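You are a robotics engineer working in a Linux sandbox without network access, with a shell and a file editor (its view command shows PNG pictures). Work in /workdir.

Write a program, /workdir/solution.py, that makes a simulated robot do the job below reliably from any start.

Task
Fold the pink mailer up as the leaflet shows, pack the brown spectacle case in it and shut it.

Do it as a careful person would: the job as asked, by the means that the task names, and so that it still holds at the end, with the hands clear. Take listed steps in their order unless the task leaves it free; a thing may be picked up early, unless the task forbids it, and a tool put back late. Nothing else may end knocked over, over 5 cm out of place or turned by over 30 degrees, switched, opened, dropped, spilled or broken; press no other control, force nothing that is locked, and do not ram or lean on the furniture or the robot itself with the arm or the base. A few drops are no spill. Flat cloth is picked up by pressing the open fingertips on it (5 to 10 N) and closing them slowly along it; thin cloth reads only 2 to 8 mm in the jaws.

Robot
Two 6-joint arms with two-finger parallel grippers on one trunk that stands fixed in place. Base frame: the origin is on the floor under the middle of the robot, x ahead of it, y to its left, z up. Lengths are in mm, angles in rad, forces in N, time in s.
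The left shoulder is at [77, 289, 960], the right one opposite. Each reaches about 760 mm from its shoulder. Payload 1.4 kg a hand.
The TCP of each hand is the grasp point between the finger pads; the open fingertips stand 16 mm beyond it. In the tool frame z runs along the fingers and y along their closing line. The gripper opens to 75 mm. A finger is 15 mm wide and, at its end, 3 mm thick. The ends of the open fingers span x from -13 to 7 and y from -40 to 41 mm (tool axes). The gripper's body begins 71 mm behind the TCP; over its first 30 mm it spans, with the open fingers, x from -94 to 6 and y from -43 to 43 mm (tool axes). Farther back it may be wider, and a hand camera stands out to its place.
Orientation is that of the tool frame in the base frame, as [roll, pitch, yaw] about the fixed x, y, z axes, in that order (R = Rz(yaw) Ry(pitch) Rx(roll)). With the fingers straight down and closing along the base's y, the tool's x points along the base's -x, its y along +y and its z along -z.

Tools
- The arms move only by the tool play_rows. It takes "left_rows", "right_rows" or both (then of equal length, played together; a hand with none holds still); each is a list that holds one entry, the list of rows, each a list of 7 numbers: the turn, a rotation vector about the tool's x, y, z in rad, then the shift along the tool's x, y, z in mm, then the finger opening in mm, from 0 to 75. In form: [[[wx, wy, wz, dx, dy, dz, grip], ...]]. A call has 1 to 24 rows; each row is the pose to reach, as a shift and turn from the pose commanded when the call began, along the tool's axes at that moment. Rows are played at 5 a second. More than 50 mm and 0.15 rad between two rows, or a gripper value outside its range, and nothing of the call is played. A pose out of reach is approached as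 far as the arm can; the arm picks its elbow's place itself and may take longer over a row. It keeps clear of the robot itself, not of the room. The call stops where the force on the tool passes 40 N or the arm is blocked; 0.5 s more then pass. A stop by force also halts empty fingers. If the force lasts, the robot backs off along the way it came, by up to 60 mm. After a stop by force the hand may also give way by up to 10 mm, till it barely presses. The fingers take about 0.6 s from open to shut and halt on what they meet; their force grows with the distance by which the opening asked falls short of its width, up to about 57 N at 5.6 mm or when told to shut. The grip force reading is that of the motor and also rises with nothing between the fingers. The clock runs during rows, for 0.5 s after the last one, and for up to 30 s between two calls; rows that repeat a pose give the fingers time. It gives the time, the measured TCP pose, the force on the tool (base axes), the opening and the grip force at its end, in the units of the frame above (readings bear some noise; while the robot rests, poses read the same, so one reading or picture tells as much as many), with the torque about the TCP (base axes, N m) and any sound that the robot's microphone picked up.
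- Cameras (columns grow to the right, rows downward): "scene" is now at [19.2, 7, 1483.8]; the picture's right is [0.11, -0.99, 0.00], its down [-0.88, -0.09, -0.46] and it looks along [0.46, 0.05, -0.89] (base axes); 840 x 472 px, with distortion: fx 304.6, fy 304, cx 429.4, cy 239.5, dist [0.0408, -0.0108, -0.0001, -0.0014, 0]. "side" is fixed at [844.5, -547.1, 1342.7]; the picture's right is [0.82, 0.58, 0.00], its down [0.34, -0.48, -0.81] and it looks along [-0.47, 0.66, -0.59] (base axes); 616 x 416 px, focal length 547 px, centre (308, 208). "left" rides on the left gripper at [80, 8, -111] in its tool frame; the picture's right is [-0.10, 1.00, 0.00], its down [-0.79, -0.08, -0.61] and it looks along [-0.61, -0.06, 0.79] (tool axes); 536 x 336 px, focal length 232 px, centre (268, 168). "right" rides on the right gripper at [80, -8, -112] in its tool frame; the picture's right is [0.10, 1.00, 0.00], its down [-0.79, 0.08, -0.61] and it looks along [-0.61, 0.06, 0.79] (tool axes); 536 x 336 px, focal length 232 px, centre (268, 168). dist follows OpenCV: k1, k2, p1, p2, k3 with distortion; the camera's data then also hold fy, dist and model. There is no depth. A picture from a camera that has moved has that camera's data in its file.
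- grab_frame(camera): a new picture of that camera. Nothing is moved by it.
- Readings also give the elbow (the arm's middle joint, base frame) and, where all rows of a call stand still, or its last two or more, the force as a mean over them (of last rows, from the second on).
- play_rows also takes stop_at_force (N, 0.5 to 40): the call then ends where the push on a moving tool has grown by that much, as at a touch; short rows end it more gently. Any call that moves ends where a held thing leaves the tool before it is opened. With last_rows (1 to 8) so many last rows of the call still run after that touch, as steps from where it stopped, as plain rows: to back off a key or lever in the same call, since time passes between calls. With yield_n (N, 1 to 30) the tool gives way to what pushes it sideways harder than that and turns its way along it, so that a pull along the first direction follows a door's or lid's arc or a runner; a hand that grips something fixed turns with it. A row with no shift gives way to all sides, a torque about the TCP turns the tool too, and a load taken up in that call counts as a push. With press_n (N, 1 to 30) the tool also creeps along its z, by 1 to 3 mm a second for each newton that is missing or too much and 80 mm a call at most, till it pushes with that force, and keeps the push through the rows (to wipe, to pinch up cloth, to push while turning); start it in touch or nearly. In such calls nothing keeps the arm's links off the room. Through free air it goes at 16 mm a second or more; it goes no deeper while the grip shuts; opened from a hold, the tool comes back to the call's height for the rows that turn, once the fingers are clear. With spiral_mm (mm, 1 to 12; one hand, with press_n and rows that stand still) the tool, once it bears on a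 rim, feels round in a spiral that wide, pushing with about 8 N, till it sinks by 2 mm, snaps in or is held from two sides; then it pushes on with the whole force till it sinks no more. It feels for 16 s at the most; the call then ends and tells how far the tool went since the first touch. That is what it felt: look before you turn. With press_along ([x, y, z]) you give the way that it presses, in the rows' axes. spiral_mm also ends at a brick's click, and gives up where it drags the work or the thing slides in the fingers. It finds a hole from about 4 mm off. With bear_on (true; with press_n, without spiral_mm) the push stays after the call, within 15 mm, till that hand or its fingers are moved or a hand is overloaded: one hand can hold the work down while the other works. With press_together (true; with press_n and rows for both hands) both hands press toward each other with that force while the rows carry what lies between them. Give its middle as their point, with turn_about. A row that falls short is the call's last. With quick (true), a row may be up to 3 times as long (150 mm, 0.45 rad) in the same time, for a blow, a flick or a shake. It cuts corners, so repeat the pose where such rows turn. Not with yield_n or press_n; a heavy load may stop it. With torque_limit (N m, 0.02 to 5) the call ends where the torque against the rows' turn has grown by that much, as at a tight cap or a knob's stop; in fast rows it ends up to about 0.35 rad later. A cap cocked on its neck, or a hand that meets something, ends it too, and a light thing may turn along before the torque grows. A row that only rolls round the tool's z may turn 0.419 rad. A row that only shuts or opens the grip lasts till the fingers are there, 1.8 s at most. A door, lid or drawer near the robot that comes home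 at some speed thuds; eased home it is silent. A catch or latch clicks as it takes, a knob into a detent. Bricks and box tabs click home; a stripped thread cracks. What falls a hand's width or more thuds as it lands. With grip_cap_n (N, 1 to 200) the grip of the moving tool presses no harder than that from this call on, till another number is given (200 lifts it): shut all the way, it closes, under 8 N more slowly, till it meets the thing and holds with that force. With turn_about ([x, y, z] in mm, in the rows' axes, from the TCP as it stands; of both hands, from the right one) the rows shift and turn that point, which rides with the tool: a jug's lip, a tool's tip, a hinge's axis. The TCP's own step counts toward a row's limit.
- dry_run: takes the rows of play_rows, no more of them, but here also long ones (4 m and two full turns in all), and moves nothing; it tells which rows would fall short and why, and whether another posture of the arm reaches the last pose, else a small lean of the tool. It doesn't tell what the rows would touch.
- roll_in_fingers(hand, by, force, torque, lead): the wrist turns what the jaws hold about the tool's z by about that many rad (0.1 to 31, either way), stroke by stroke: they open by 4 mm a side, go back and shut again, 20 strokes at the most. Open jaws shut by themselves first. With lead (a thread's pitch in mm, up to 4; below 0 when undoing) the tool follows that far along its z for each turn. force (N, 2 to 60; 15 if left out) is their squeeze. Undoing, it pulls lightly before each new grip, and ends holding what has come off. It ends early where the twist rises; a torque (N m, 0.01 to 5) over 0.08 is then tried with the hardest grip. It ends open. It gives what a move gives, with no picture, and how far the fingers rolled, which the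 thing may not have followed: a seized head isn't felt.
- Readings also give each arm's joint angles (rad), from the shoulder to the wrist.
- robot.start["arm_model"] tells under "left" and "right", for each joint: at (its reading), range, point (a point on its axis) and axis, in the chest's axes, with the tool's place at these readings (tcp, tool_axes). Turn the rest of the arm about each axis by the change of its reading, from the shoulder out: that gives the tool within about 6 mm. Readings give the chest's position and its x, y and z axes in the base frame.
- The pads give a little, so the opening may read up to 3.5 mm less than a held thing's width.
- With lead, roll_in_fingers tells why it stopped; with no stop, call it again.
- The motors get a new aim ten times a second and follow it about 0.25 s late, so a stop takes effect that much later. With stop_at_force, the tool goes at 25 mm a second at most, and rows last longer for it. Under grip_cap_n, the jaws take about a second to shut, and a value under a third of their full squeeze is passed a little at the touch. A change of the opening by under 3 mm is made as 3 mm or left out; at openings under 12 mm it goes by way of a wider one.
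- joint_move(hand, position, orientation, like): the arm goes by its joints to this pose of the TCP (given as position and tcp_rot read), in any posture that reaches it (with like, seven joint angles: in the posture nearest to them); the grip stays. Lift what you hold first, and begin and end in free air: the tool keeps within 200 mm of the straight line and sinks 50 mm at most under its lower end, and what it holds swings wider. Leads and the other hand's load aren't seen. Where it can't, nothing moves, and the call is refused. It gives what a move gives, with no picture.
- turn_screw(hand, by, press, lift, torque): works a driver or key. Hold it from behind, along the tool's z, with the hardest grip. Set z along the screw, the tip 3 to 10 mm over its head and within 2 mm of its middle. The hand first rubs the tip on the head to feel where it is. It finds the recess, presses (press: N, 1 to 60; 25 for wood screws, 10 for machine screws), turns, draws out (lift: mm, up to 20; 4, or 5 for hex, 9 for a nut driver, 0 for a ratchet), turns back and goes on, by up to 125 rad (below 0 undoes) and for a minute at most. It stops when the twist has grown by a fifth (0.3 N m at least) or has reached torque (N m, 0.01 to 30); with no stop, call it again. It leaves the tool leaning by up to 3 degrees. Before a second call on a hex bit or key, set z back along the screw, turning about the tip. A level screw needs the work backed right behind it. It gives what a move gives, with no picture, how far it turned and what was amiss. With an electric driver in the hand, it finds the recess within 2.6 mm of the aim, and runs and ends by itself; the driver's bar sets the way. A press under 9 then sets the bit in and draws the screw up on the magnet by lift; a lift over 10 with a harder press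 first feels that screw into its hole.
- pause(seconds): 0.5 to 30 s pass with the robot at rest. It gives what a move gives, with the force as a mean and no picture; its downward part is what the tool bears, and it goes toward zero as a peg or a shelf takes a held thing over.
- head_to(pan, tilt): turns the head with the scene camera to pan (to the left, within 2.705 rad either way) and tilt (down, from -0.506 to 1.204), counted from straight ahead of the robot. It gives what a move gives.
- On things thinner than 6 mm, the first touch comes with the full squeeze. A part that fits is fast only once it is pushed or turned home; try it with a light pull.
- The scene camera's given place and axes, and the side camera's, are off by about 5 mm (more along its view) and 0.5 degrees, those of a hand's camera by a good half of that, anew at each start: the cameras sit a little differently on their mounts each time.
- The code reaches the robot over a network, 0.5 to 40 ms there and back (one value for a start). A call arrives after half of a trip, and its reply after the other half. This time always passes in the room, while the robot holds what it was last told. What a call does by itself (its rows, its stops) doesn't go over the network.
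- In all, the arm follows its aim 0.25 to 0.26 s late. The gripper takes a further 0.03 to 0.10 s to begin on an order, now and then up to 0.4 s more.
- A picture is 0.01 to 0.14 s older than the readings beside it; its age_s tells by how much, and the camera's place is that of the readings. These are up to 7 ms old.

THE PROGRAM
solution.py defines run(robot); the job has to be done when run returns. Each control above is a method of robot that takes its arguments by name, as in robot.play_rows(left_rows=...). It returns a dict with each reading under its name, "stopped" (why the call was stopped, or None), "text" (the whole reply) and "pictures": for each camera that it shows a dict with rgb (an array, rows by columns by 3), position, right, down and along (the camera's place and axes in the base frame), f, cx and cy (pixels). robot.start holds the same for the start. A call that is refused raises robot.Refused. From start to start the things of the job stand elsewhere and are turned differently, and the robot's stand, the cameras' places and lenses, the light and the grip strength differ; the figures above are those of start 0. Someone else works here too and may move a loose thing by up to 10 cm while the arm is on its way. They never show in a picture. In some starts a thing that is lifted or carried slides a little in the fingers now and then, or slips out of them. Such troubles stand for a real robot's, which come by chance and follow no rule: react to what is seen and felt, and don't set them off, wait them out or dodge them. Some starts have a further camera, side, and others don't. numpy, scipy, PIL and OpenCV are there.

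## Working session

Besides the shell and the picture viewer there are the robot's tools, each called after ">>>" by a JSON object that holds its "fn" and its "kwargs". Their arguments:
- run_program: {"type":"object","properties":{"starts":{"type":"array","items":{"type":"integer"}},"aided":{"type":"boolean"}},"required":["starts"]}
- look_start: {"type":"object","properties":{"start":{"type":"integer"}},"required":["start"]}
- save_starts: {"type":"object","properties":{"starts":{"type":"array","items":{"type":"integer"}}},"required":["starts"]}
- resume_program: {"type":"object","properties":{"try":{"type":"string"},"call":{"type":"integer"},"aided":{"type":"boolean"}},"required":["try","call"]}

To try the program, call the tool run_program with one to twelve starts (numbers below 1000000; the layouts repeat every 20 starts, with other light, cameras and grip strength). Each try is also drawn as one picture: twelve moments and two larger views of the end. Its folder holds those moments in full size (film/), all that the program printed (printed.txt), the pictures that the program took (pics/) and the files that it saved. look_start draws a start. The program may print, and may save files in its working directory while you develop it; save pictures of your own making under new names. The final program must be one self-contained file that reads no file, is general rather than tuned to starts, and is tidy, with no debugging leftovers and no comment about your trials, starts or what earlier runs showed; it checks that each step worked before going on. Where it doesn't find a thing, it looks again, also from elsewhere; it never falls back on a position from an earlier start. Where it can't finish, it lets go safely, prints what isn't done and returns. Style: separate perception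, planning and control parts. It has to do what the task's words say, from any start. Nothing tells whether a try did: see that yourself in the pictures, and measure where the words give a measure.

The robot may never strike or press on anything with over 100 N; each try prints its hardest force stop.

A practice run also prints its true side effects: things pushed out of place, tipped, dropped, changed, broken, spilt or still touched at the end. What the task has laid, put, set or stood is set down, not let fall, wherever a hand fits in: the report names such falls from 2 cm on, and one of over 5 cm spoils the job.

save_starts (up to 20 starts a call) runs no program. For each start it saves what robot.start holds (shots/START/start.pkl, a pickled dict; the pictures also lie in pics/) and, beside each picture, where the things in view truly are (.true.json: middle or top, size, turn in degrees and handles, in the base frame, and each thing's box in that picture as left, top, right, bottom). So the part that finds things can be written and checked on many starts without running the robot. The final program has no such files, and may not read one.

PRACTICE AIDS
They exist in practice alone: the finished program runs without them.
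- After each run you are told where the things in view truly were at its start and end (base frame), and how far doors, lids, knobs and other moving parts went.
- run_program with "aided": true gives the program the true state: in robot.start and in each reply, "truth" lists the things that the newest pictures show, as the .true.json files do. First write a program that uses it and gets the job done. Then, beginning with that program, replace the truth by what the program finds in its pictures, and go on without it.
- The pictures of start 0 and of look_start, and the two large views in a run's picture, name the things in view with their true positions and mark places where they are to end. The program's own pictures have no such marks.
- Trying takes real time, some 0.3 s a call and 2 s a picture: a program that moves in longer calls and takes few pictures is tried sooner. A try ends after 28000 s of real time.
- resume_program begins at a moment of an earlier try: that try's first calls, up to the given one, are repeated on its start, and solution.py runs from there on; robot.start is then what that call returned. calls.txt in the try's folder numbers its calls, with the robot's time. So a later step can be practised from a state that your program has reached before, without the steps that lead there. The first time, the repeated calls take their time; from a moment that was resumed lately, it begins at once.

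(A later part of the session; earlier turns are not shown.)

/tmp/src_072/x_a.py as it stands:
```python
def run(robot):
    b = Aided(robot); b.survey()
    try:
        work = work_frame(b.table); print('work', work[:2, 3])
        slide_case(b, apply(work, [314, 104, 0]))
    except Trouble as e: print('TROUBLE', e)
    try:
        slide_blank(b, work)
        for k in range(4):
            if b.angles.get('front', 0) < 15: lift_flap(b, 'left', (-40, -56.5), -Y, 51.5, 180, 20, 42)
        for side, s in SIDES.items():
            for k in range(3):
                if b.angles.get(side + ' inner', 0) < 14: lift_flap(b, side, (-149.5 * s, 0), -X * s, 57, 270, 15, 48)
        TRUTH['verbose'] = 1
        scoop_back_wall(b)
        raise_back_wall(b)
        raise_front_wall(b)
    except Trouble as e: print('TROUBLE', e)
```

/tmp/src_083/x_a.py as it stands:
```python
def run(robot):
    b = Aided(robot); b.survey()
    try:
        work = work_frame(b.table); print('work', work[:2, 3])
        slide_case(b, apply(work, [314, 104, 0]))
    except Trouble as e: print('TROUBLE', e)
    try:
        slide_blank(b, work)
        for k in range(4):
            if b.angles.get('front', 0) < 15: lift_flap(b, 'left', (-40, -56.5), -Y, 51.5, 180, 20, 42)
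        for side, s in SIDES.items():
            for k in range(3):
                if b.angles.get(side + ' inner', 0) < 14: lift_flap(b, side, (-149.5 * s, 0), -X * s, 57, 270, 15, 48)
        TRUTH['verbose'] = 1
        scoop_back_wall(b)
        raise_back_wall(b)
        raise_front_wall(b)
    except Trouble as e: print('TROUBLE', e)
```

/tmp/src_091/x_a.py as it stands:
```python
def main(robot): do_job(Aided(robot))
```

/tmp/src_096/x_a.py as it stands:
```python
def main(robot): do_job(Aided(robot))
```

```bash
cd /workdir/src; ls; cat mk; cat mkclean; wc -l p*.py; cat x_a.py
```

```text
chk.py
dbg.py
dbg_run.py
dry.py
lib.py
mk
mkclean
p1_maths.py
p2_model.py
p3_arm.py
p4_vision.py
p5_control.py
p6_plan.py
p7_job.py
p8_steps.py
p9_main.py
rs.sh
x_a.py
x_b.py
x_cal.py
#!/bin/sh
cd /workdir/src; cat p[1-9]_*.py dbg.py dbg_run.py "$@" > ../solution.py; python3 -m py_compile ../solution.py
#!/usr/bin/env python3
import glob,re,py_compile
s=''.join(open(f).read() for f in sorted(glob.glob('/workdir/src/p[1-9]_*.py')))
s=re.sub(r'\n    def on_(step|reply)\(.*\n','',s)
s='\n'.join(l for l in s.split('\n') if not re.match(r"\s*(rep\(|print\('|self\.on_(step|reply))",l))
s=re.sub(r'\n+(# -----)',r'\n\n\n\1',s); s=re.sub(r'\n{4,}','\n\n\n',s).rstrip()+'\n'
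assert not re.search(r'TRUTH|\brep\(|\bzs\(',s)
open('/workdir/solution.py','w').write(s); py_compile.compile('/workdir/solution.py',doraise=True); print(len(s.split('\n')),'lines')
    92 p1_maths.py
   165 p2_model.py
   111 p3_arm.py
   505 p4_vision.py
   253 p5_control.py
   573 p6_plan.py
   184 p7_job.py
   460 p8_steps.py
   112 p9_main.py
  2455 total
def main(robot): TRUTH['verbose']=0; do_job(Aided(robot))
```

```bash
cd /workdir/src; cat p1_maths.py p2_model.py p3_arm.py
```

```text
"""Fold a roll-end mailer, pack a spectacle case in it and shut it, with two arms.

Lengths are in mm, forces in N; angles are in degrees, but for the joints (rad).
The mailer's frame has its origin on the table under the middle of the base,
x toward the mailer's right, y toward its lid and z up.
"""
import re
from collections import Counter
from itertools import product

import cv2
import numpy as np
from scipy.ndimage import binary_fill_holes, distance_transform_edt, map_coordinates
from scipy.optimize import least_squares
from scipy.spatial.transform import Rotation

# ------------------------------------------------------------------ maths

X, Y, Z = np.eye(3)


def unit(v):
    v = np.asarray(v, float)
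    return v / np.linalg.norm(v)


def cos(degrees):
    return np.cos(np.radians(degrees))


def sin(degrees):
    return np.sin(np.radians(degrees))


def rotation(vector):
    """The matrix of a rotation vector in rad."""
    return cv2.Rodrigues(np.asarray(vector, float))[0]


def turn(axis, degrees):
    return rotation(np.asarray(axis) * np.radians(degrees))


def rotation_vector(matrix):
    return Rotation.from_matrix(matrix).as_rotvec()


def pose(matrix, position):
    result = np.eye(4)
    result[:3, :3], result[:3, 3] = matrix, position
    return result


def inverse(frame):
    return pose(frame[:3, :3].T, -frame[:3, :3].T @ frame[:3, 3])


def apply(frame, points):
    return np.asarray(points, float) @ frame[:3, :3].T + frame[:3, 3]


def nudge(change):
    """The pose for a turn (three values in degrees) and a shift (three values)."""
    return pose(rotation(np.radians(change[:3])), change[3:6])


def difference(a, b):
    """The nudge that leads from pose a to pose b."""
    step = inverse(a) @ b
    return np.r_[np.degrees(rotation_vector(step[:3, :3])), step[:3, 3]]


def between(a, b, share):
    return a @ nudge(difference(a, b) * share)


def is_near(frame, goal, turned, shifted):
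    off = difference(goal, frame)
    return abs(off[2]) < turned and np.linalg.norm(off[3:]) < shifted


def bearing(vector):
    return np.degrees(np.arctan2(vector[1], vector[0]))


def heading(frame):
    return bearing(frame[:3, 0])


def wrap(degrees):
    return (degrees + 180) % 360 - 180


# ------------------------------------------------------------------ the mailer

TABLE_Z = 740.0
BOARD = 2.8


def on_table(x, y, yaw):
    return pose(turn(Z, yaw), [x, y, TABLE_Z])


def blank_panels():
    """name: (parent, a point on the crease, way out from the crease, outline), all flat."""
    def mirrored(half):
        return half + [(-x, y) for x, y in half[::-1]]

    notch = [(10 * sin(a), -108 + 10 * cos(a)) for a in (15, 40, 65, 90)]
    tuck = [(84, 217.5), (84, 242), (82, 251), (77, 257.5), (70, 261.5), (62, 262.5)]
    ear = [(95, 58.5), (146, 59), (149, 62), (149, 90), (137, 98), (124, 104), (95, 106.5)]
    wing = [(87.5, 110.5), (100, 115), (111, 124), (124, 142), (130.5, 159), (130.5, 196),
            (87.5, 211)]
    panels = {
        "base": (None, 0 * X, 0 * X, mirrored([(98, -56.5), (98, 56.5)])),
        "front": ("base", -56.5 * Y, -Y, mirrored(notch + [(95, -108), (95, -56.5)])),
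        "back": ("base", 56.5 * Y, Y, mirrored([(95, 56.5), (95, 107.5)])),
        "lid": ("back", 107.5 * Y, Y, mirrored([(87.5, 107.5), (87.5, 217.5)])),
        "tuck": ("lid", 217.5 * Y, Y, mirrored(tuck)),
    }
    for side, s in (("left", -1), ("right", 1)):
        def add(name, parent, x, outline, t=1):
            outline = [(s * a, t * b) for a, b in outline][::s * t]
            panels[f"{side} {name}"] = (parent, s * x * X, s * X, outline)

        add("outer", "base", 98, [(98, -56.5), (149.5, -56.5), (149.5, 56.5), (98, 56.5)])
        add("top", f"{side} outer", 149.5, [(149.5, -55), (156.5, -54), (156.5, 54), (149.5, 55)])
        add("inner", f"{side} top", 156.5,
            [(156.5, -54), (206.5, -51.5), (206.5, 51.5), (156.5, 54)])
        add("front ear", "front", 95, ear, -1)
        add("back ear", "back", 95, ear)
        add("wing", "lid", 87.5, wing)
    return panels


PANELS = blank_panels()
NAMES = list(PANELS)
CASE = np.array([150, 52, 32.0])
BLANK_REACH = 280


def panel_poses(angles):
    """Takes each panel's flat coordinates (z from mid-board) into the mailer's frame."""
    poses = {"base": pose(np.eye(3), Z * BOARD / 2)}
    for name, (parent, crease, out, _) in PANELS.items():
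        if parent:
            fold = turn((out[1], -out[0], 0), angles.get(name, 0))
            poses[name] = poses[parent] @ pose(fold, crease - fold @ crease)
    return np.array(list(poses.values()))


def crease_lines(poses):
    """A point on each panel's crease and the axis that it folds about, in the poses' frame."""
    points = np.array([apply(p, panel[1]) for p, panel in zip(poses, PANELS.values())])
    axes = np.array([p[:3, :3] @ np.cross(panel[2], Z) for p, panel in zip(poses, PANELS.values())])
    return points, axes


def carries(name, other):
    """Whether folding the first panel moves the other one."""
    return other is not None and (other == name or carries(name, PANELS[other][0]))


CARRIES = np.array([[carries(name, other) for other in NAMES] for name in NAMES])


def crease_moment(name, angle, rest):
    """About what it takes (N mm) to hold a crease at an angle; it keeps a set past 9 degrees."""
    bent = angle - max(rest, 0.545 * (angle - 9))
    if name in ("lid", "tuck"):
        return min(4.5 * bent, 200)
    return (5.5 if name in ("front", "back") else 1.2) * bent


def bend_of(angles, side):
    """The angle between a side's outer and inner wall, which its two close creases share."""
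    return angles[f"{side} top"] + angles[f"{side} inner"]


def roll(side, outer, bend):
    top = np.interp(bend, [25, 55, 95], [0, 50, 88])
    return {f"{side} outer": outer, f"{side} top": top, f"{side} inner": bend - top}


def is_closed(angles, side):
    return angles[f"{side} outer"] > 72


def is_tray(angles):
    return is_closed(angles, "left") and is_closed(angles, "right")


def is_open(angles):
    """Whether the shutting of the lid is still to begin."""
    return angles["lid"] < 18 and angles["tuck"] < 50


def lift_of(angles, side):
    """How far a side's flap stands off the table, as the bend that would raise its edge as high."""
    return 2 * angles[f"{side} outer"] + bend_of(angles, side)


def locked(angles):
    """The angles that closed side walls hold fast."""
    fast = {"front": 90.5, "back": 90} if is_tray(angles) else {}
    for side in ("left", "right"):
        if is_closed(angles, side):
            fast.update({**roll(side, 90, 179), f"{side} front ear": 90, f"{side} back ear": 90})
    return fast


def blank_map():
    """The flat blank at 2 px a mm, each panel drawn with its index, -1 around it."""
    labels = np.full((4 * BLANK_REACH,) * 2, -1, np.int32)
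    for index, panel in enumerate(PANELS.values()):
        corners = np.round((np.array(panel[3]) + BLANK_REACH) * 2).astype(np.int32)
        cv2.fillPoly(labels, [corners], index)
    return labels


def blank_edges():
    """Points along every panel's outline: panel index, place and outward normal."""
    indices, points, normals = [], [], []
    for index, panel in enumerate(PANELS.values()):
        corners = np.c_[panel[3], np.zeros(len(panel[3]))]
        for a, b in zip(corners, np.roll(corners, -1, 0)):
            count = max(1, int(np.linalg.norm(b - a) / 4))
            for share in (np.arange(count) + 0.5) / count:
                indices.append(index)
                points.append(a + (b - a) * share)
                normals.append(unit(np.cross(b - a, Z)))
    return np.array(indices), np.array(points), np.array(normals)


BLANK_MAP = blank_map()
EDGE_PANEL, EDGE_POINT, EDGE_NORMAL = blank_edges()


def panel_at(points):
    """The panel index at flat coordinates, -1 off the blank."""
    cells = np.clip(np.round((points[..., :2] + BLANK_REACH) * 2), 0, len(BLANK_MAP) - 1)
    cells = cells.astype(int)
    return BLANK_MAP[cells[..., 1], cells[..., 0]]


def first_hit(poses, eye, points):
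    """For sight lines from the eye through the points: the first panel met, or -1."""
    nearest, hit = np.full(len(points), np.inf), np.full(len(points), -1)
    for index, frame in enumerate(poses):
        local = inverse(frame)
        start = apply(local, eye)
        way = apply(local, points) - start
        depth = (np.sign(start[2]) * BOARD / 2 - start[2]) / np.where(way[:, 2] == 0, 1e-9, way[:, 2])
        met = (depth > 0) & (depth < nearest) & (panel_at(start + way * depth[:, None]) == index)
        nearest[met], hit[met] = depth[met], index
    return hit


# ------------------------------------------------------------------ the arms' model

SIDES = {"left": 1, "right": -1}
OPEN = 75.0
TIP = np.array([2.0, 0, 16])
TIP_EDGE = np.array([8.0, 0, 16])
APEXES = np.array([[4.3, -40.2, 16], [4.3, 40.2, 16]])
STIFFNESS = np.array([80, 80, 80, 10, 10, 10.0])
BACKLASH = np.radians([0.14, 0.05, 0.03, 0.04, 0.07, 0.05])


class Trouble(Exception):
    """A step of the job can't be done."""


class Arm:
    """Kinematics of one arm, with the errors that its own camera has shown."""
    JOINTS = [0, 1, 3, 4, 5, 6]
    ERROR_SPREAD = np.array([0.8, 0.8, 0.8, 2, 2, 4, 0.3, 0.3, 0.3, 2, 2, 4])

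    def __init__(self, start, side):
        model = start["arm_model"][side]
        chest = pose(np.array(start["chest axes"]).T, start["chest position"])
        self.side = side
        self.home = np.array(model["at"])[self.JOINTS]
        self.ranges = np.array(model["range"])[self.JOINTS].T
        self.limits = self.ranges + [[0.05, 0.05, 0.2, 0.05, 0.05, 0.05], [-0.05] * 6]
        self.points = apply(chest, np.array(model["point"])[self.JOINTS])
        self.axes = [unit(chest[:3, :3] @ model["axis"][j]) for j in self.JOINTS]
        tool = Rotation.from_matrix(np.array(model["tool_axes"]).T).as_matrix()
        self.tool = chest @ pose(tool, model["tcp"])
        self.errors = np.zeros(len(self.ERROR_SPREAD))
        self.mount = inverse(read_pose(start, side)) @ camera_pose(start["pictures"][side])

    def chain(self, joints):
        """The tool's pose, and a point on each joint's axis with its direction."""
        frame, points, axes = np.eye(4), [], []
        for point, axis, angle in zip(self.points, self.axes, joints - self.home):
            points.append(apply(frame, point))
            axes.append(frame[:3, :3] @ axis)
            step = rotation(axis * angle)
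            frame = frame @ pose(step, point - step @ point)
        return frame @ self.tool, np.array(points), np.array(axes)

    def jacobian(self, joints, point=0 * X):
        frame, points, axes = self.chain(joints)
        return frame, np.vstack([np.cross(axes, apply(frame, point) - points).T, axes.T])

    def true_pose(self, joints):
        return self.chain(joints + np.radians(self.errors[:6]))[0]

    def true_mount(self):
        return self.mount @ nudge(self.errors[6:])

    def true_camera(self, joints):
        return self.true_pose(joints) @ self.true_mount()

    def solve(self, goal, joints, true=True, point=0 * X, lever=200.0):
        """The joint readings nearest to the given ones for a pose, and by how much they miss.

        The miss is that of a point of the hand, with its turn counted at the end of a lever.
        """
        weights, limits = np.repeat([1, lever], 3), self.limits if true else self.ranges
        for _ in range(40):
            frame, jacobian = self.jacobian(joints + true * np.radians(self.errors[:6]), point)
            miss = weights * np.r_[apply(goal, point) - apply(frame, point),
                                   rotation_vector(goal[:3, :3] @ frame[:3, :3].T)]
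            jacobian, stopped = jacobian * weights[:, None], np.zeros(6, bool)
            for _ in range(3):
                step = np.linalg.solve(jacobian.T @ jacobian + np.diag(25 + 1e9 * stopped), jacobian.T @ miss)
                stopped |= np.where(step < 0, joints <= limits[0], joints >= limits[1])
            if np.abs(step).max() < 5e-5:
                break
            joints = np.clip(joints + step * min(1, 0.4 / np.abs(step).max()), *limits)
        return joints, np.linalg.norm(miss)

    def reach(self, goal, point, joints):
        """The joint readings for a pose; at the arm's limits the hand turns a little about the point."""
        joints, miss = self.solve(goal, joints, point=point)
        if miss > 0.5:
            joints, miss = self.solve(goal, joints, point=point, lever=8)
        if miss > 3:
            raise Trouble(f"the {self.side} hand can't reach its place")
        return joints

    def read_joints(self, reading):
        joints = np.array(reading[f"{self.side}_joint angles"])[self.JOINTS]
        return self.solve(read_pose(reading, self.side), joints, true=False)[0]


def read_pose(reading, side):
    return pose(Rotation.from_euler("xyz", reading[f"{side}_tcp_rot"]).as_matrix(),
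                reading[f"{side}_position"])


def camera_pose(picture):
    axes = np.c_[picture["right"], picture["down"], picture["along"]]
    return pose(Rotation.from_matrix(axes).as_matrix(), picture["position"])


def finger_corners(side, opening):
    """The hull of one finger in the tool's frame; side is +1 or -1 along its y."""
    sections = ((16, -2, 2.5), (0, -15, 6), (-20, -33, 14), (-40, -59, 22), (-56, -92, 28))
    return np.array([(x, side * (opening / 2 + y), z)
                     for z, back, thick in sections for x in (back, 8) for y in (0, thick)])


PALM = np.array([(x, y, z) for x in (-100, 10) for y in (-45, 45) for z in (-56, -90)])
CAMERA_BODY = np.array([(x, y, z) for x in (55, 100) for y in (-30, 30) for z in (-84, -135)])
```

```bash
cd /workdir/src; cat p4_vision.py
```

```text
# ------------------------------------------------------------------ perception


def image_of(picture, points):
    """The pixels at which points in the camera's frame show."""
    depth = np.maximum(points[..., 2], 1)
    x, y = points[..., 0] / depth, points[..., 1] / depth
    if "dist" in picture:
        k1, k2, p1, p2 = picture["dist"][:4]
        r2 = np.minimum(x * x + y * y, 4)
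        gain = 1 + k1 * r2 + k2 * r2 * r2
        x, y = (x * gain + 2 * p1 * x * y + p2 * (r2 + 2 * x * x),
                y * gain + p1 * (r2 + 2 * y * y) + 2 * p2 * x * y)
    return np.stack([picture["cx"] + picture["f"] * x,
                     picture["cy"] + picture.get("fy", picture["f"]) * y], -1) - 0.5


class View:
    """One picture with its camera."""

    def __init__(self, picture, camera, table_colour=None):
        self.picture, self.camera, self.slack = picture, camera, np.full(6, 1e-3)
        self.rgb = cv2.GaussianBlur(picture["rgb"].astype(np.float32), (0, 0), 0.7) + 4
        self.chroma = np.log(self.rgb[..., [0, 2]] / self.rgb[..., [1]])
        self.free = np.ones(self.rgb.shape[:2], np.uint8)
        self.glare = np.clip((self.rgb - 250) / 6, 0, 1)
        self.table_colour = self.find_table_colour() if table_colour is None else table_colour
        red, blue = np.moveaxis(self.chroma - self.table_colour, -1, 0)
        self.red, self.blue = red, blue
        ruddy = (red + 0.6 * blue) / 0.28
        pink = np.minimum(ruddy * (1 + self.glare[..., 0]), (blue + 0.05) / 0.08)
        self.pink = np.clip(pink - self.glare[..., 1], 0, 1).astype(np.float32)
        self.brown = (red > 0.24) & (ruddy > 0.55) & (blue < -0.05)
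        self.tint = 0.7 * self.rgb @ [1, -np.exp(self.table_colour).sum(), 1]
        dull = (ruddy < 0.45) & (cv2.blur(blue - red, (5, 5)) < 0.36)
        self.grey = dull & (blue > 0.06)
        dark = dull & (self.rgb[..., 1] < (0.35 + 0.3 * self.grey) * np.percentile(self.rgb[..., 1], 90))
        dark = cv2.morphologyEx(dark.astype(np.uint8), cv2.MORPH_OPEN, np.ones((5, 5)))
        self.free[cv2.dilate(dark, np.ones((3, 3))) > 0] = 0

    def project(self, points):
        return image_of(self.picture, apply(inverse(self.camera), points))

    def hide(self, points):
        """Leaves out the part of the picture that the hull of the points covers."""
        local = apply(inverse(self.camera), points)
        local = local[local[:, 2] > 10]
        if len(local) > 2:
            hull = cv2.convexHull(np.round(image_of(self.picture, local)).astype(np.int32))
            cv2.fillConvexPoly(self.free, hull, 0)
            cv2.polylines(self.free, [hull], True, 0, 7)

    @staticmethod
    def sample(image, pixels, outside=0.0):
        return map_coordinates(image, [pixels[..., 1], pixels[..., 0]], order=1, cval=outside)

    def from_above(self, image, height=0.0):
        """The image as a map of the table, one cell for each point of GRID."""
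        return self.sample(image.astype(np.float32), self.project(GRID + Z * height))

    def find_table_colour(self):
        green = self.from_above(self.rgb[..., 1])
        lit = (green > 0.6 * np.percentile(green[green > 0], 90)) & (self.from_above(self.glare[..., 0]) == 0)
        colours = np.stack([self.from_above(self.chroma[..., k])[lit] for k in (0, 1)], -1)
        colours = colours[np.abs(colours - [0.06, -0.14]).max(1) < 0.16]
        return np.median(colours, 0)


CELL = 4.0
GRID = np.stack(np.meshgrid(np.arange(-100, 1000, CELL), np.arange(-560, 700, CELL), [TABLE_Z],
                            indexing="ij"), -1)[:, :, 0]


def cell_of(points):
    return (points[..., :2] - GRID[0, 0, :2]) / CELL


def find_blank(view, yaws=range(-180, 180, 3)):
    """Matches the flat blank's shape on the table: its frame and the share of it that is seen."""
    pink = view.from_above(view.pink * view.free, BOARD)
    bare = view.from_above((np.hypot(view.red, view.blue) < 0.1) & (view.rgb[..., 1] > 70)
                           & (view.free > 0), BOARD)
    span = np.arange(-BLANK_REACH - 20, BLANK_REACH + 21, CELL)
    around = np.stack(np.meshgrid(span, span, [0], indexing="ij"), -1)[:, :, 0]
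    best = (-np.inf, None)
    for yaw in yaws:
        inside = (panel_at(around @ turn(Z, yaw)) >= 0).astype(np.float32)
        ring = cv2.dilate(inside, np.ones((11, 11))) - inside
        score = (cv2.filter2D(pink, -1, inside - ring, borderType=cv2.BORDER_CONSTANT)
                 - cv2.filter2D(bare, -1, inside, borderType=cv2.BORDER_CONSTANT)) / inside.sum()
        if score.max() > best[0]:
            x, y, _ = GRID[np.unravel_index(score.argmax(), score.shape)]
            best = (score.max(), on_table(x, y, yaw))
    return best[1], best[0]


class Outline:
    """The mailer's edges that a view should show, for a guess at its frame and angles."""

    def __init__(self, view, frame, angles):
        poses = panel_poses(angles)
        eye = apply(inverse(frame), view.camera[:3, 3])
        facing = np.sign([apply(inverse(p), eye)[2] for p in poses])
        flat = EDGE_POINT + Z * BOARD / 2 * facing[EDGE_PANEL, None]

        def place(points):
            return place_points(poses, EDGE_PANEL, points)

        def show(points):
            return view.project(apply(frame, place(points)))

        pixels = show(flat)
        along = show(flat + 0.5 * np.cross(Z, EDGE_NORMAL)) - pixels
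        normals = along[:, ::-1] * [1, -1] / (np.linalg.norm(along, axis=1)[:, None] + 1e-9)
        spread = ((show(flat + 0.5 * EDGE_NORMAL) - pixels) * normals).sum(1) * 2
        normals *= np.sign(spread)[:, None]
        mm_a_pixel = 1 / np.maximum(np.abs(spread), 0.02)[:, None]
        ahead = apply(inverse(view.camera) @ frame, place(flat))[:, 2] > 20
        seen = (ahead & (np.abs(spread) > 0.1) & (view.sample(view.free, pixels) > 0)
                & (first_hit(poses, eye, place(flat - EDGE_NORMAL)) == EDGE_PANEL))
        behind = np.maximum(*[first_hit(poses, eye, place(flat + EDGE_NORMAL * (1 + k * mm_a_pixel)))
                              for k in (1, 3)])
        self.panel, self.flat, self.behind = EDGE_PANEL[seen], flat[seen], behind[seen]
        self.pixels, self.normals = pixels[seen], normals[seen]


def place_points(poses, panels, points):
    return np.einsum("nij,nj->ni", poses[panels, :3, :3], points) + poses[panels, :3, 3]


def find_pink_rims(view, pixels, normals, reach):
    """Along each normal, the step from pink to something else: whether found, and how far off."""
    steps = np.arange(-reach - 3, reach + 3.1, 0.5)
    line = pixels[:, None] + normals[:, None] * steps[:, None]
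    pink, free = view.sample(view.pink, line), view.sample(view.free, line)
    tint = view.sample(view.tint, line)
    inner, outer = (pink[:, :-12] + pink[:, 2:-10]) / 2, (pink[:, 12:] + pink[:, 10:-2]) / 2
    usable = (inner > 0.65) & (outer < 0.45) & (free[:, :-12] > 0) & (free[:, 12:] > 0)
    fall = np.maximum(tint[:, 5:-7] - tint[:, 7:-5], 0) * usable
    offsets = steps[6:-6]
    best = (fall * np.exp(-0.5 * (offsets / reach) ** 2)).argmax(1)
    fall = np.maximum(tint[:, 5:-7] - tint[:, 7:-5], 0) * (np.abs(offsets - offsets[best, None]) <= 2)
    found = usable[np.arange(len(best)), best] & (fall.max(1) > 2.5)
    return found, (fall ** 2 * offsets).sum(1) / ((fall ** 2).sum(1) + 1e-9)


class Fit:
    """Lays the mailer's outline on one or more views.

    spread is how far its frame may be off (turns, then shifts, in its own axes);
    loose names the angles to fit as well, each with how far it may be off.
    """

    def __init__(self, views, frame, angles, spread, loose=None, reaches=(16, 8, 4, 2.5)):
        self.views, self.start, self.guess, self.loose = views, frame, angles, loose or {}
        spread = np.concatenate([spread, list(self.loose.values())] + [v.slack for v in views])
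        self.x = np.zeros(len(spread))
        self.place()
        for reach in reaches:
            matches = [self.match(k, reach) for k in range(len(views))]
            for _ in range(4):
                parts = [self.misses(k, *match[:4]) for k, match in enumerate(matches)]
                miss, slopes = (np.concatenate(part) for part in zip(*parts))
                weighted = slopes.T / (max(reach / 4, 1.0) ** 2 + (2 * miss) ** 2)
                self.information = weighted @ slopes
                self.x -= np.linalg.solve(self.information + np.diag(spread ** -2.0),
                                          weighted @ miss + self.x / spread ** 2)
                self.place()
        self.share = (np.abs(miss) < 1.2).sum() / max(sum(match[4] for match in matches), 50)
        self.doubt = np.sqrt(np.diag(np.linalg.inv(self.information + np.diag(spread ** -2.0))))

    def place(self):
        frame, folds, cameras = np.split(self.x, [6, 6 + len(self.loose)])
        self.frame = self.start @ nudge(frame)
        self.angles = {**self.guess, **{name: self.guess.get(name, 0) + change
                                        for name, change in zip(self.loose, folds)}}
        self.poses = panel_poses(self.angles)
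        self.cameras = [view.camera @ nudge(change)
                        for view, change in zip(self.views, cameras.reshape(-1, 6))]

    def match(self, k, reach):
        """The outline's points that are found in a view, where, and how many were sought."""
        view = self.views[k]
        outline = Outline(view, view.camera @ inverse(self.cameras[k]) @ self.frame, self.angles)
        rim = np.flatnonzero(outline.behind < 0)
        found, offsets = find_pink_rims(view, outline.pixels[rim], outline.normals[rim], reach)
        use = rim[found]
        goals = outline.pixels[use] + outline.normals[use] * offsets[found, None]
        return outline.panel[use], outline.flat[use], goals, outline.normals[use], len(rim)

    def misses(self, k, panels, flat, goals, normals):
        """By how many pixels the matched points are off, and how that changes with the fit."""
        def off(points):
            return ((image_of(self.views[k].picture, points) - goals) * normals).sum(1)

        def twist(points, gradient):
            return np.c_[np.radians(np.cross(points, gradient)), gradient]

        points, seen_from = place_points(self.poses, panels, flat), inverse(self.cameras[k]) @ self.frame
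        local = apply(seen_from, points)
        gradient = np.stack([off(local + 0.1 * e) - off(local) for e in (X, Y, Z)], -1) / 0.1
        slopes = np.zeros((len(points), len(self.x)))
        slopes[:, :6] = twist(points, gradient @ seen_from[:3, :3])
        creases, axes = crease_lines(self.poses)
        for column, j in enumerate(map(NAMES.index, self.loose), 6):
            slopes[:, column] = CARRIES[j, panels] * np.radians(
                np.cross(points - creases[j], slopes[:, 3:6]) @ axes[j])
        first = 6 + len(self.loose) + 6 * k
        slopes[:, first:first + 6] = -twist(local, gradient)
        return off(local), slopes


CORNERS = [np.c_[panel[3], np.zeros(len(panel[3]))] for panel in PANELS.values()]
CORNER_POINT = np.vstack(CORNERS)
CORNER_PANEL = np.repeat(range(len(CORNERS)), [len(corners) for corners in CORNERS])


class Canvas:
    """What speaks for and against the mailer and its edges at each pixel of a view."""

    def __init__(self, view):
        self.view, self.camera = view, view.camera
        brown = cv2.dilate((cv2.blur(view.brown.astype(np.float32), (5, 5)) > 0.5).astype(np.uint8), np.ones((5, 5)))
        known = (view.free > 0) & (brown == 0)
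        self.region = (np.clip(4 * view.pink - 2.2, -1, 1) * (known & ~view.grey) * 0.08).astype(np.float32)
        light = np.log(view.rgb[..., 1] + 20)
        steps = np.array([np.hypot(np.roll(light, -1, k) - light, 0.2 * (np.roll(view.pink, -1, k) - view.pink))
                          for k in (0, 1)])
        usual = cv2.blur(np.hypot(*steps), (9, 9)) + 0.012
        steps = np.array([cv2.GaussianBlur(np.minimum(step / usual, 2), (0, 0), 1.2) for step in steps])
        self.edges = ((2.4 * steps - 1.3) * known).astype(np.float32)

    def facets(self, poses, panels):
        """For each panel its corners' pixels, and its nearness as a linear function of the pixel."""
        result = []
        for index in panels:
            points = apply(inverse(self.camera) @ poses[index], CORNERS[index])
            pixels = image_of(self.view.picture, points)
            terms = np.c_[pixels, np.ones(len(pixels))]
            result.append((index, pixels, np.linalg.solve(terms.T @ terms + 1e-4 * np.eye(3), terms.T @ (1 / points[:, 2]))))
        return result

    @staticmethod
    def paint(labels, nearness, corner, facets):
        for index, pixels, (across, down, level) in facets:
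            (left, top), (right, bottom) = np.clip([pixels.min(0) - corner, pixels.max(0) - corner + 2],
                                                   0, labels.shape[::-1]).astype(int)
            if right > left and bottom > top:
                inside = np.zeros((bottom - top, right - left), np.uint8)
                cv2.fillPoly(inside, [np.round((pixels - corner - [left, top]) * 8).astype(np.int32)], 1, shift=3)
                near = (across * (np.arange(left, right) + corner[0])
                        + (down * (np.arange(top, bottom) + corner[1]) + level)[:, None])
                shown = (inside > 0) & (near > nearness[top:bottom, left:right])
                np.copyto(labels[top:bottom, left:right], index + 1, where=shown, casting="unsafe")
                np.copyto(nearness[top:bottom, left:right], near, where=shown, casting="unsafe")
        return labels, nearness

    def scores(self, guesses, moving):
        """How well each of several sets of panel poses suits the view; they differ in the moving panels."""
        facets = [self.facets(poses, np.flatnonzero(moving)) for poses in guesses]
        pixels = np.vstack([facet[1] for guess in facets for facet in guess])
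        (left, top), (right, bottom) = np.clip([pixels.min(0) - 2, pixels.max(0) + 3], 0, self.region.shape[::-1]).astype(int)
        region, (down, across) = self.region[top:bottom, left:right], self.edges[:, top:bottom, left:right]
        region, down, across = region.ravel(), down[:-1].ravel(), across[:, :-1].ravel()
        shape = (bottom - top, right - left)
        still = self.paint(np.zeros(shape, np.uint8), np.zeros(shape, np.float32), (left, top),
                           self.facets(guesses[0], np.flatnonzero(~moving)))
        scores = []
        for guess in facets:
            labels = self.paint(still[0].copy(), still[1].copy(), (left, top), guess)[0]
            scores.append(region @ (labels > 0).ravel() + down @ (labels[1:] != labels[:-1]).ravel()
                          + across @ (labels[:, 1:] != labels[:, :-1]).ravel())
        return np.array(scores)


def surface_points():
    """Evenly spread points of the flat blank, and their panels."""
    span = np.arange(-BLANK_REACH, BLANK_REACH, CELL) + 1
    points = np.array(list(product(span, span, [0])))
    panels = panel_at(points)
    return points[panels >= 0], panels[panels >= 0]


SURFACE_POINT, SURFACE_PANEL = surface_points()


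def sweep_table(canvases, angles, yaws, layer=25):
    """The frame, anywhere on the table, at which the mailer's low parts show most pink in all views."""
    points = place_points(panel_poses(angles), SURFACE_PANEL, SURFACE_POINT)
    levels = np.round(points[:, 2] / layer)
    maps = {level: sum(canvas.view.from_above(np.minimum(canvas.region, 2 * canvas.region), level * layer)
                       for canvas in canvases) for level in np.unique(levels[levels < 3])}
    best = (-np.inf, None)
    for yaw in yaws:
        cells, score = np.round((points @ turn(Z, yaw).T)[:, :2] / CELL).astype(int), 0
        for level, pink in maps.items():
            size = np.abs(cells[levels == level]).max(0)
            shape = np.zeros(2 * size + 1, np.float32)
            np.add.at(shape, tuple((cells[levels == level] + size).T), 1)
            score = score + cv2.filter2D(pink, -1, shape, borderType=cv2.BORDER_CONSTANT)
        if score.max() > best[0]:
            best = (score.max(), on_table(*GRID[np.unravel_index(score.argmax(), score.shape)][:2], yaw))
    return best[1]


def fold_options(angles, wide):
    """List after list of other values for some of the angles, each made from their latest values."""
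    def span(name, step, low, high, reach):
        values = np.arange(low, high + 1, step) if wide else angles[name] + np.linspace(-reach, reach, 13)
        return [{name: value} for value in values]

    if "back" not in locked(angles):
        if wide:
            yield [{"back": back, "lid": lid} for back in range(0, 106, 7) for lid in (0, 20)]
        for reach in (8, 3) if wide else (3,):
            for a, b in ((1, 0), (2, -2.6)):
                yield [{"back": angles["back"] + a * d, "lid": angles["lid"] + b * d}
                       for d in np.linspace(-reach, reach, 11)]
    elif wide:
        yield [{"lid": lid, "tuck": tuck} for lid in range(-10, 91, 5) for tuck in range(0, 97, 16)]
    yield span("lid", 2, -14, 92, 3)
    yield span("front", 3, 0, 120, 6)
    yield span("tuck", 4, -12, 112, 8)
    for side in SIDES:
        if wide:
            yield [roll(side, outer, bend) for outer in range(0, 81, 8) for bend in range(0, 121, 12)]
        for reach in (12, 6) if wide else (6,):
            for a, b in ((1, 0), (1, -2), (0, 1)):
                yield [roll(side, angles[f"{side} outer"] + a * d, bend_of(angles, side) + b * d)
                       for d in np.linspace(-reach, reach, 9)]
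        yield span(f"{side} wing", 4, -12, 112, 8)
        for ear in ("front ear", "back ear"):
            yield span(f"{side} {ear}", 4, -72, 150, 8)


class Shape:
    """The mailer's frame and angles that suit the views best, sought from a guess at both."""

    def __init__(self, canvases, frame, angles):
        self.canvases, self.frame, self.former, self.angles = canvases, frame, angles, dict(angles)
        self.fit(12, {}, (16, 8, 4, 2.5))
        for wide in (True, True, False):
            for options in fold_options(self.angles, wide):
                self.choose(options)
            loose = {name: 4 for name in self.angles if name not in locked(self.angles)}
            fit = self.fit(6, loose, (8, 4, 2.5) if wide else (4, 2.5))
        self.score, self.share = self.scores([self.angles], CARRIES[0])[0], fit.share
        self.scanned, self.angles = self.angles, fit.angles

    def fit(self, shift, loose, reaches):
        fit = Fit([canvas.view for canvas in self.canvases], self.frame, self.angles,
                  [0.01, 0.01, shift / 3, shift, shift, 0.01], loose, reaches)
        self.frame = fit.frame
        for canvas, camera in zip(self.canvases, fit.cameras):
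            canvas.camera = camera
        return fit

    def scores(self, guesses, moving):
        poses = [self.frame @ panel_poses(angles) for angles in guesses]
        changes = np.array([[angles[name] - was for name, was in self.former.items()] for angles in guesses])
        sunk = [TABLE_Z - place_points(each, CORNER_PANEL, CORNER_POINT)[:, 2].min() for each in poses]
        return (sum(canvas.scores(poses, moving) for canvas in self.canvases)
                - 2 * np.log1p((changes / 8) ** 2).sum(1) - 10 * np.maximum(sunk, 0))

    def choose(self, options):
        guesses = [{**self.angles, **option} for option in [{}, *options]]
        guesses = np.unique([list({**guess, **locked(guess)}.values()) for guess in guesses], axis=0)
        moving = CARRIES[1:][np.ptp(guesses, axis=0) > 0].any(0)
        guesses = [dict(zip(self.angles, guess)) for guess in guesses]
        self.angles.update(guesses[self.scores(guesses, moving).argmax() if moving.any() else 0])


def find_mailer(views, frame, angles):
    """The mailer's shape where it was thought to be, or elsewhere if it suits the views better there."""
    canvases = [Canvas(view) for view in views]
    best = Shape(canvases, frame, angles)
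    if best.share < 0.7 or not is_near(best.frame, frame, 4, 10):
        elsewhere = sweep_table(canvases, angles, heading(frame) + np.arange(-48, 49, 6))
        if not is_near(elsewhere, best.frame, 7, 15):
            best = max(best, Shape(canvases, elsewhere, angles), key=lambda shape: shape.score)
        best = max(best, Shape(canvases, best.frame, angles), key=lambda shape: shape.score)
    return best


def find_table(view, frame):
    """A map of how far inside the table's top each point of GRID lies."""
    green = view.from_above(view.rgb[..., 1])
    bare = view.from_above(np.hypot(view.red, view.blue) < 0.09) > 0.5
    covered = view.from_above((view.pink > 0.3) | (view.red > 0.25)) > 0.5
    top = (bare & (green > 0.55 * np.percentile(green[bare], 80))) | covered
    top = cv2.morphologyEx(top.astype(np.uint8), cv2.MORPH_CLOSE, np.ones((4, 4)))
    labels = cv2.connectedComponents(cv2.morphologyEx(top, cv2.MORPH_OPEN, np.ones((9, 9))))[1]
    top = binary_fill_holes(labels == labels[tuple(cell_of(frame[:3, 3]).astype(int))])
    return distance_transform_edt(top) * CELL


def least_margin(table, points):
    return map_coordinates(table, cell_of(points).T, order=1).min()


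def case_hull():
    """Points on the spectacle case, whose edges are rounded."""
    ball = [(cos(a) * cos(b), sin(a) * cos(b), sin(b))
            for a in range(0, 360, 30) for b in range(-90, 91, 30)]
    return np.array([Z * CASE[2] / 2 + np.sign(np.round(p, 3) + 1e-4) * (CASE / 2 - 11)
                     + np.multiply(p, 11) for p in ball])


CASE_HULL = case_hull()
COMPASS = np.array([(cos(a), sin(a)) for a in range(0, 360, 10)])


def find_case(view, near=None):
    """The spectacle case's frame on the table, fitted to a brown patch; None if none fits."""
    brown = (view.brown & (view.free > 0)).astype(np.uint8)
    brown = cv2.morphologyEx(brown, cv2.MORPH_CLOSE, np.ones((5, 5)))
    count, labels = cv2.connectedComponents(brown)
    cells = view.sample(labels, np.round(view.project(GRID + Z * CASE[2] / 2)))
    best = (np.inf, None)
    for label in range(1, count):
        spots = GRID[cells == label][:, :2]
        if not 0.6 < len(spots) * CELL ** 2 / (CASE[0] * CASE[1]) < 3:
            continue
        if near is not None and np.linalg.norm(spots.mean(0) - near[:2]) > 200:
            continue
        extent = (np.argwhere(labels == label)[:, ::-1] @ COMPASS.T).max(0)

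        def misses(x):
            return (view.project(apply(on_table(*x), CASE_HULL)) @ COMPASS.T).max(0) - extent

        along = np.linalg.svd(spots - spots.mean(0), full_matrices=False)[2][0]
        x = least_squares(misses, [*spots.mean(0), bearing(along)], loss="soft_l1").x
        scale = np.linalg.norm(on_table(*x)[:3, 3] - view.camera[:3, 3]) / view.picture["f"]
        miss = np.abs(misses(x)).mean() * scale
        if miss < min(best[0], 7):
            best = (miss, on_table(*x))
    return best[1]


def find_packed_case(views, frame):
    """The case's pose in the tray's frame, though the walls hide parts of it; None if it isn't there."""
    def placed(x):
        return pose(turn(Z, x[2]), [x[0], x[1], BOARD])

    extents = {}
    for view in views:
        tray = view.project(apply(frame, list(product((-90, 90), (-55, 55), (0, 52)))))
        inside = cv2.fillConvexPoly(0 * view.free, cv2.convexHull(np.round(tray).astype(np.int32)), 1)
        pixels = np.argwhere(cv2.blur(1.0 * inside * view.brown, (7, 7)) > 0.5)[:, ::-1]
        if len(pixels) > 100:
            extents[view] = (pixels @ COMPASS.T).max(0)

    def misses(x):
        hull = apply(frame @ placed(x), CASE_HULL)
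        hidden = np.concatenate([(view.project(hull) @ COMPASS.T).max(0) - extent for view, extent in extents.items()])
        return np.minimum(hidden, 0.5 * np.log1p(np.abs(hidden)))

    return placed(least_squares(misses, [0, 0, 0], loss="soft_l1").x) if len(extents) > 1 else None


def find_apexes(arm, pictures):
    """The pixels at which the open fingers' dark tips end in the hand's own pictures."""
    grey = np.median([picture["rgb"].mean(-1) for picture in pictures], 0)
    steps = np.stack(np.meshgrid(*[np.arange(-14, 14.1, 0.25)] * 2), -1)
    apexes = []
    for guess in image_of(pictures[0], apply(inverse(arm.mount), APEXES)):
        patch = View.sample(grey, guess + steps)
        dark = steps[patch < np.percentile(patch, [3, 70]).mean()]
        top = dark[dark[:, 1] < dark[:, 1].min() + 1.5]
        apexes.append(guess + [top[:, 0].mean(), top[:, 1].min()])
    return np.array(apexes)


class Sighting:
    """The flat blank as a hand's camera saw it."""

    def __init__(self, joints, view, fit):
        self.joints, self.picture = joints, view.picture
        self.blank = inverse(view.camera) @ fit.frame
        doubt = (4 * np.linalg.inv(fit.information[:6, :6] + 1e-6 * np.eye(6))
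                 + np.diag([0.15] * 3 + [0.7] * 3) ** 2)
        self.weight = np.linalg.cholesky(np.linalg.inv(doubt)).T


def calibrate(arms, sightings, frame):
    """Finds both arms' errors from their sightings of the blank, and returns its frame."""
    apexes = {side: find_apexes(arm, [s.picture for s in sightings[side]])
              for side, arm in arms.items()}

    def misses(x):
        now, result = frame @ nudge(np.r_[0, 0, x[:3], 0]), [x[:3] / [3, 10, 10]]
        for (side, arm), errors in zip(arms.items(), x[3:].reshape(2, -1)):
            arm.errors = errors
            tips = image_of(sightings[side][0].picture, apply(inverse(arm.true_mount()), APEXES))
            result += [errors / arm.ERROR_SPREAD, (tips - apexes[side]).ravel() / 0.5]
            result += [s.weight @ difference(s.blank, inverse(arm.true_camera(s.joints)) @ now)
                       for s in sightings[side]]
        return np.concatenate(result)

    guess = np.zeros(3 + 2 * len(Arm.ERROR_SPREAD))
    best = least_squares(misses, guess, loss="soft_l1", f_scale=2, max_nfev=15).x
    return frame @ nudge(np.r_[0, 0, best[:3], 0]), np.sqrt(np.mean(misses(best) ** 2))
```

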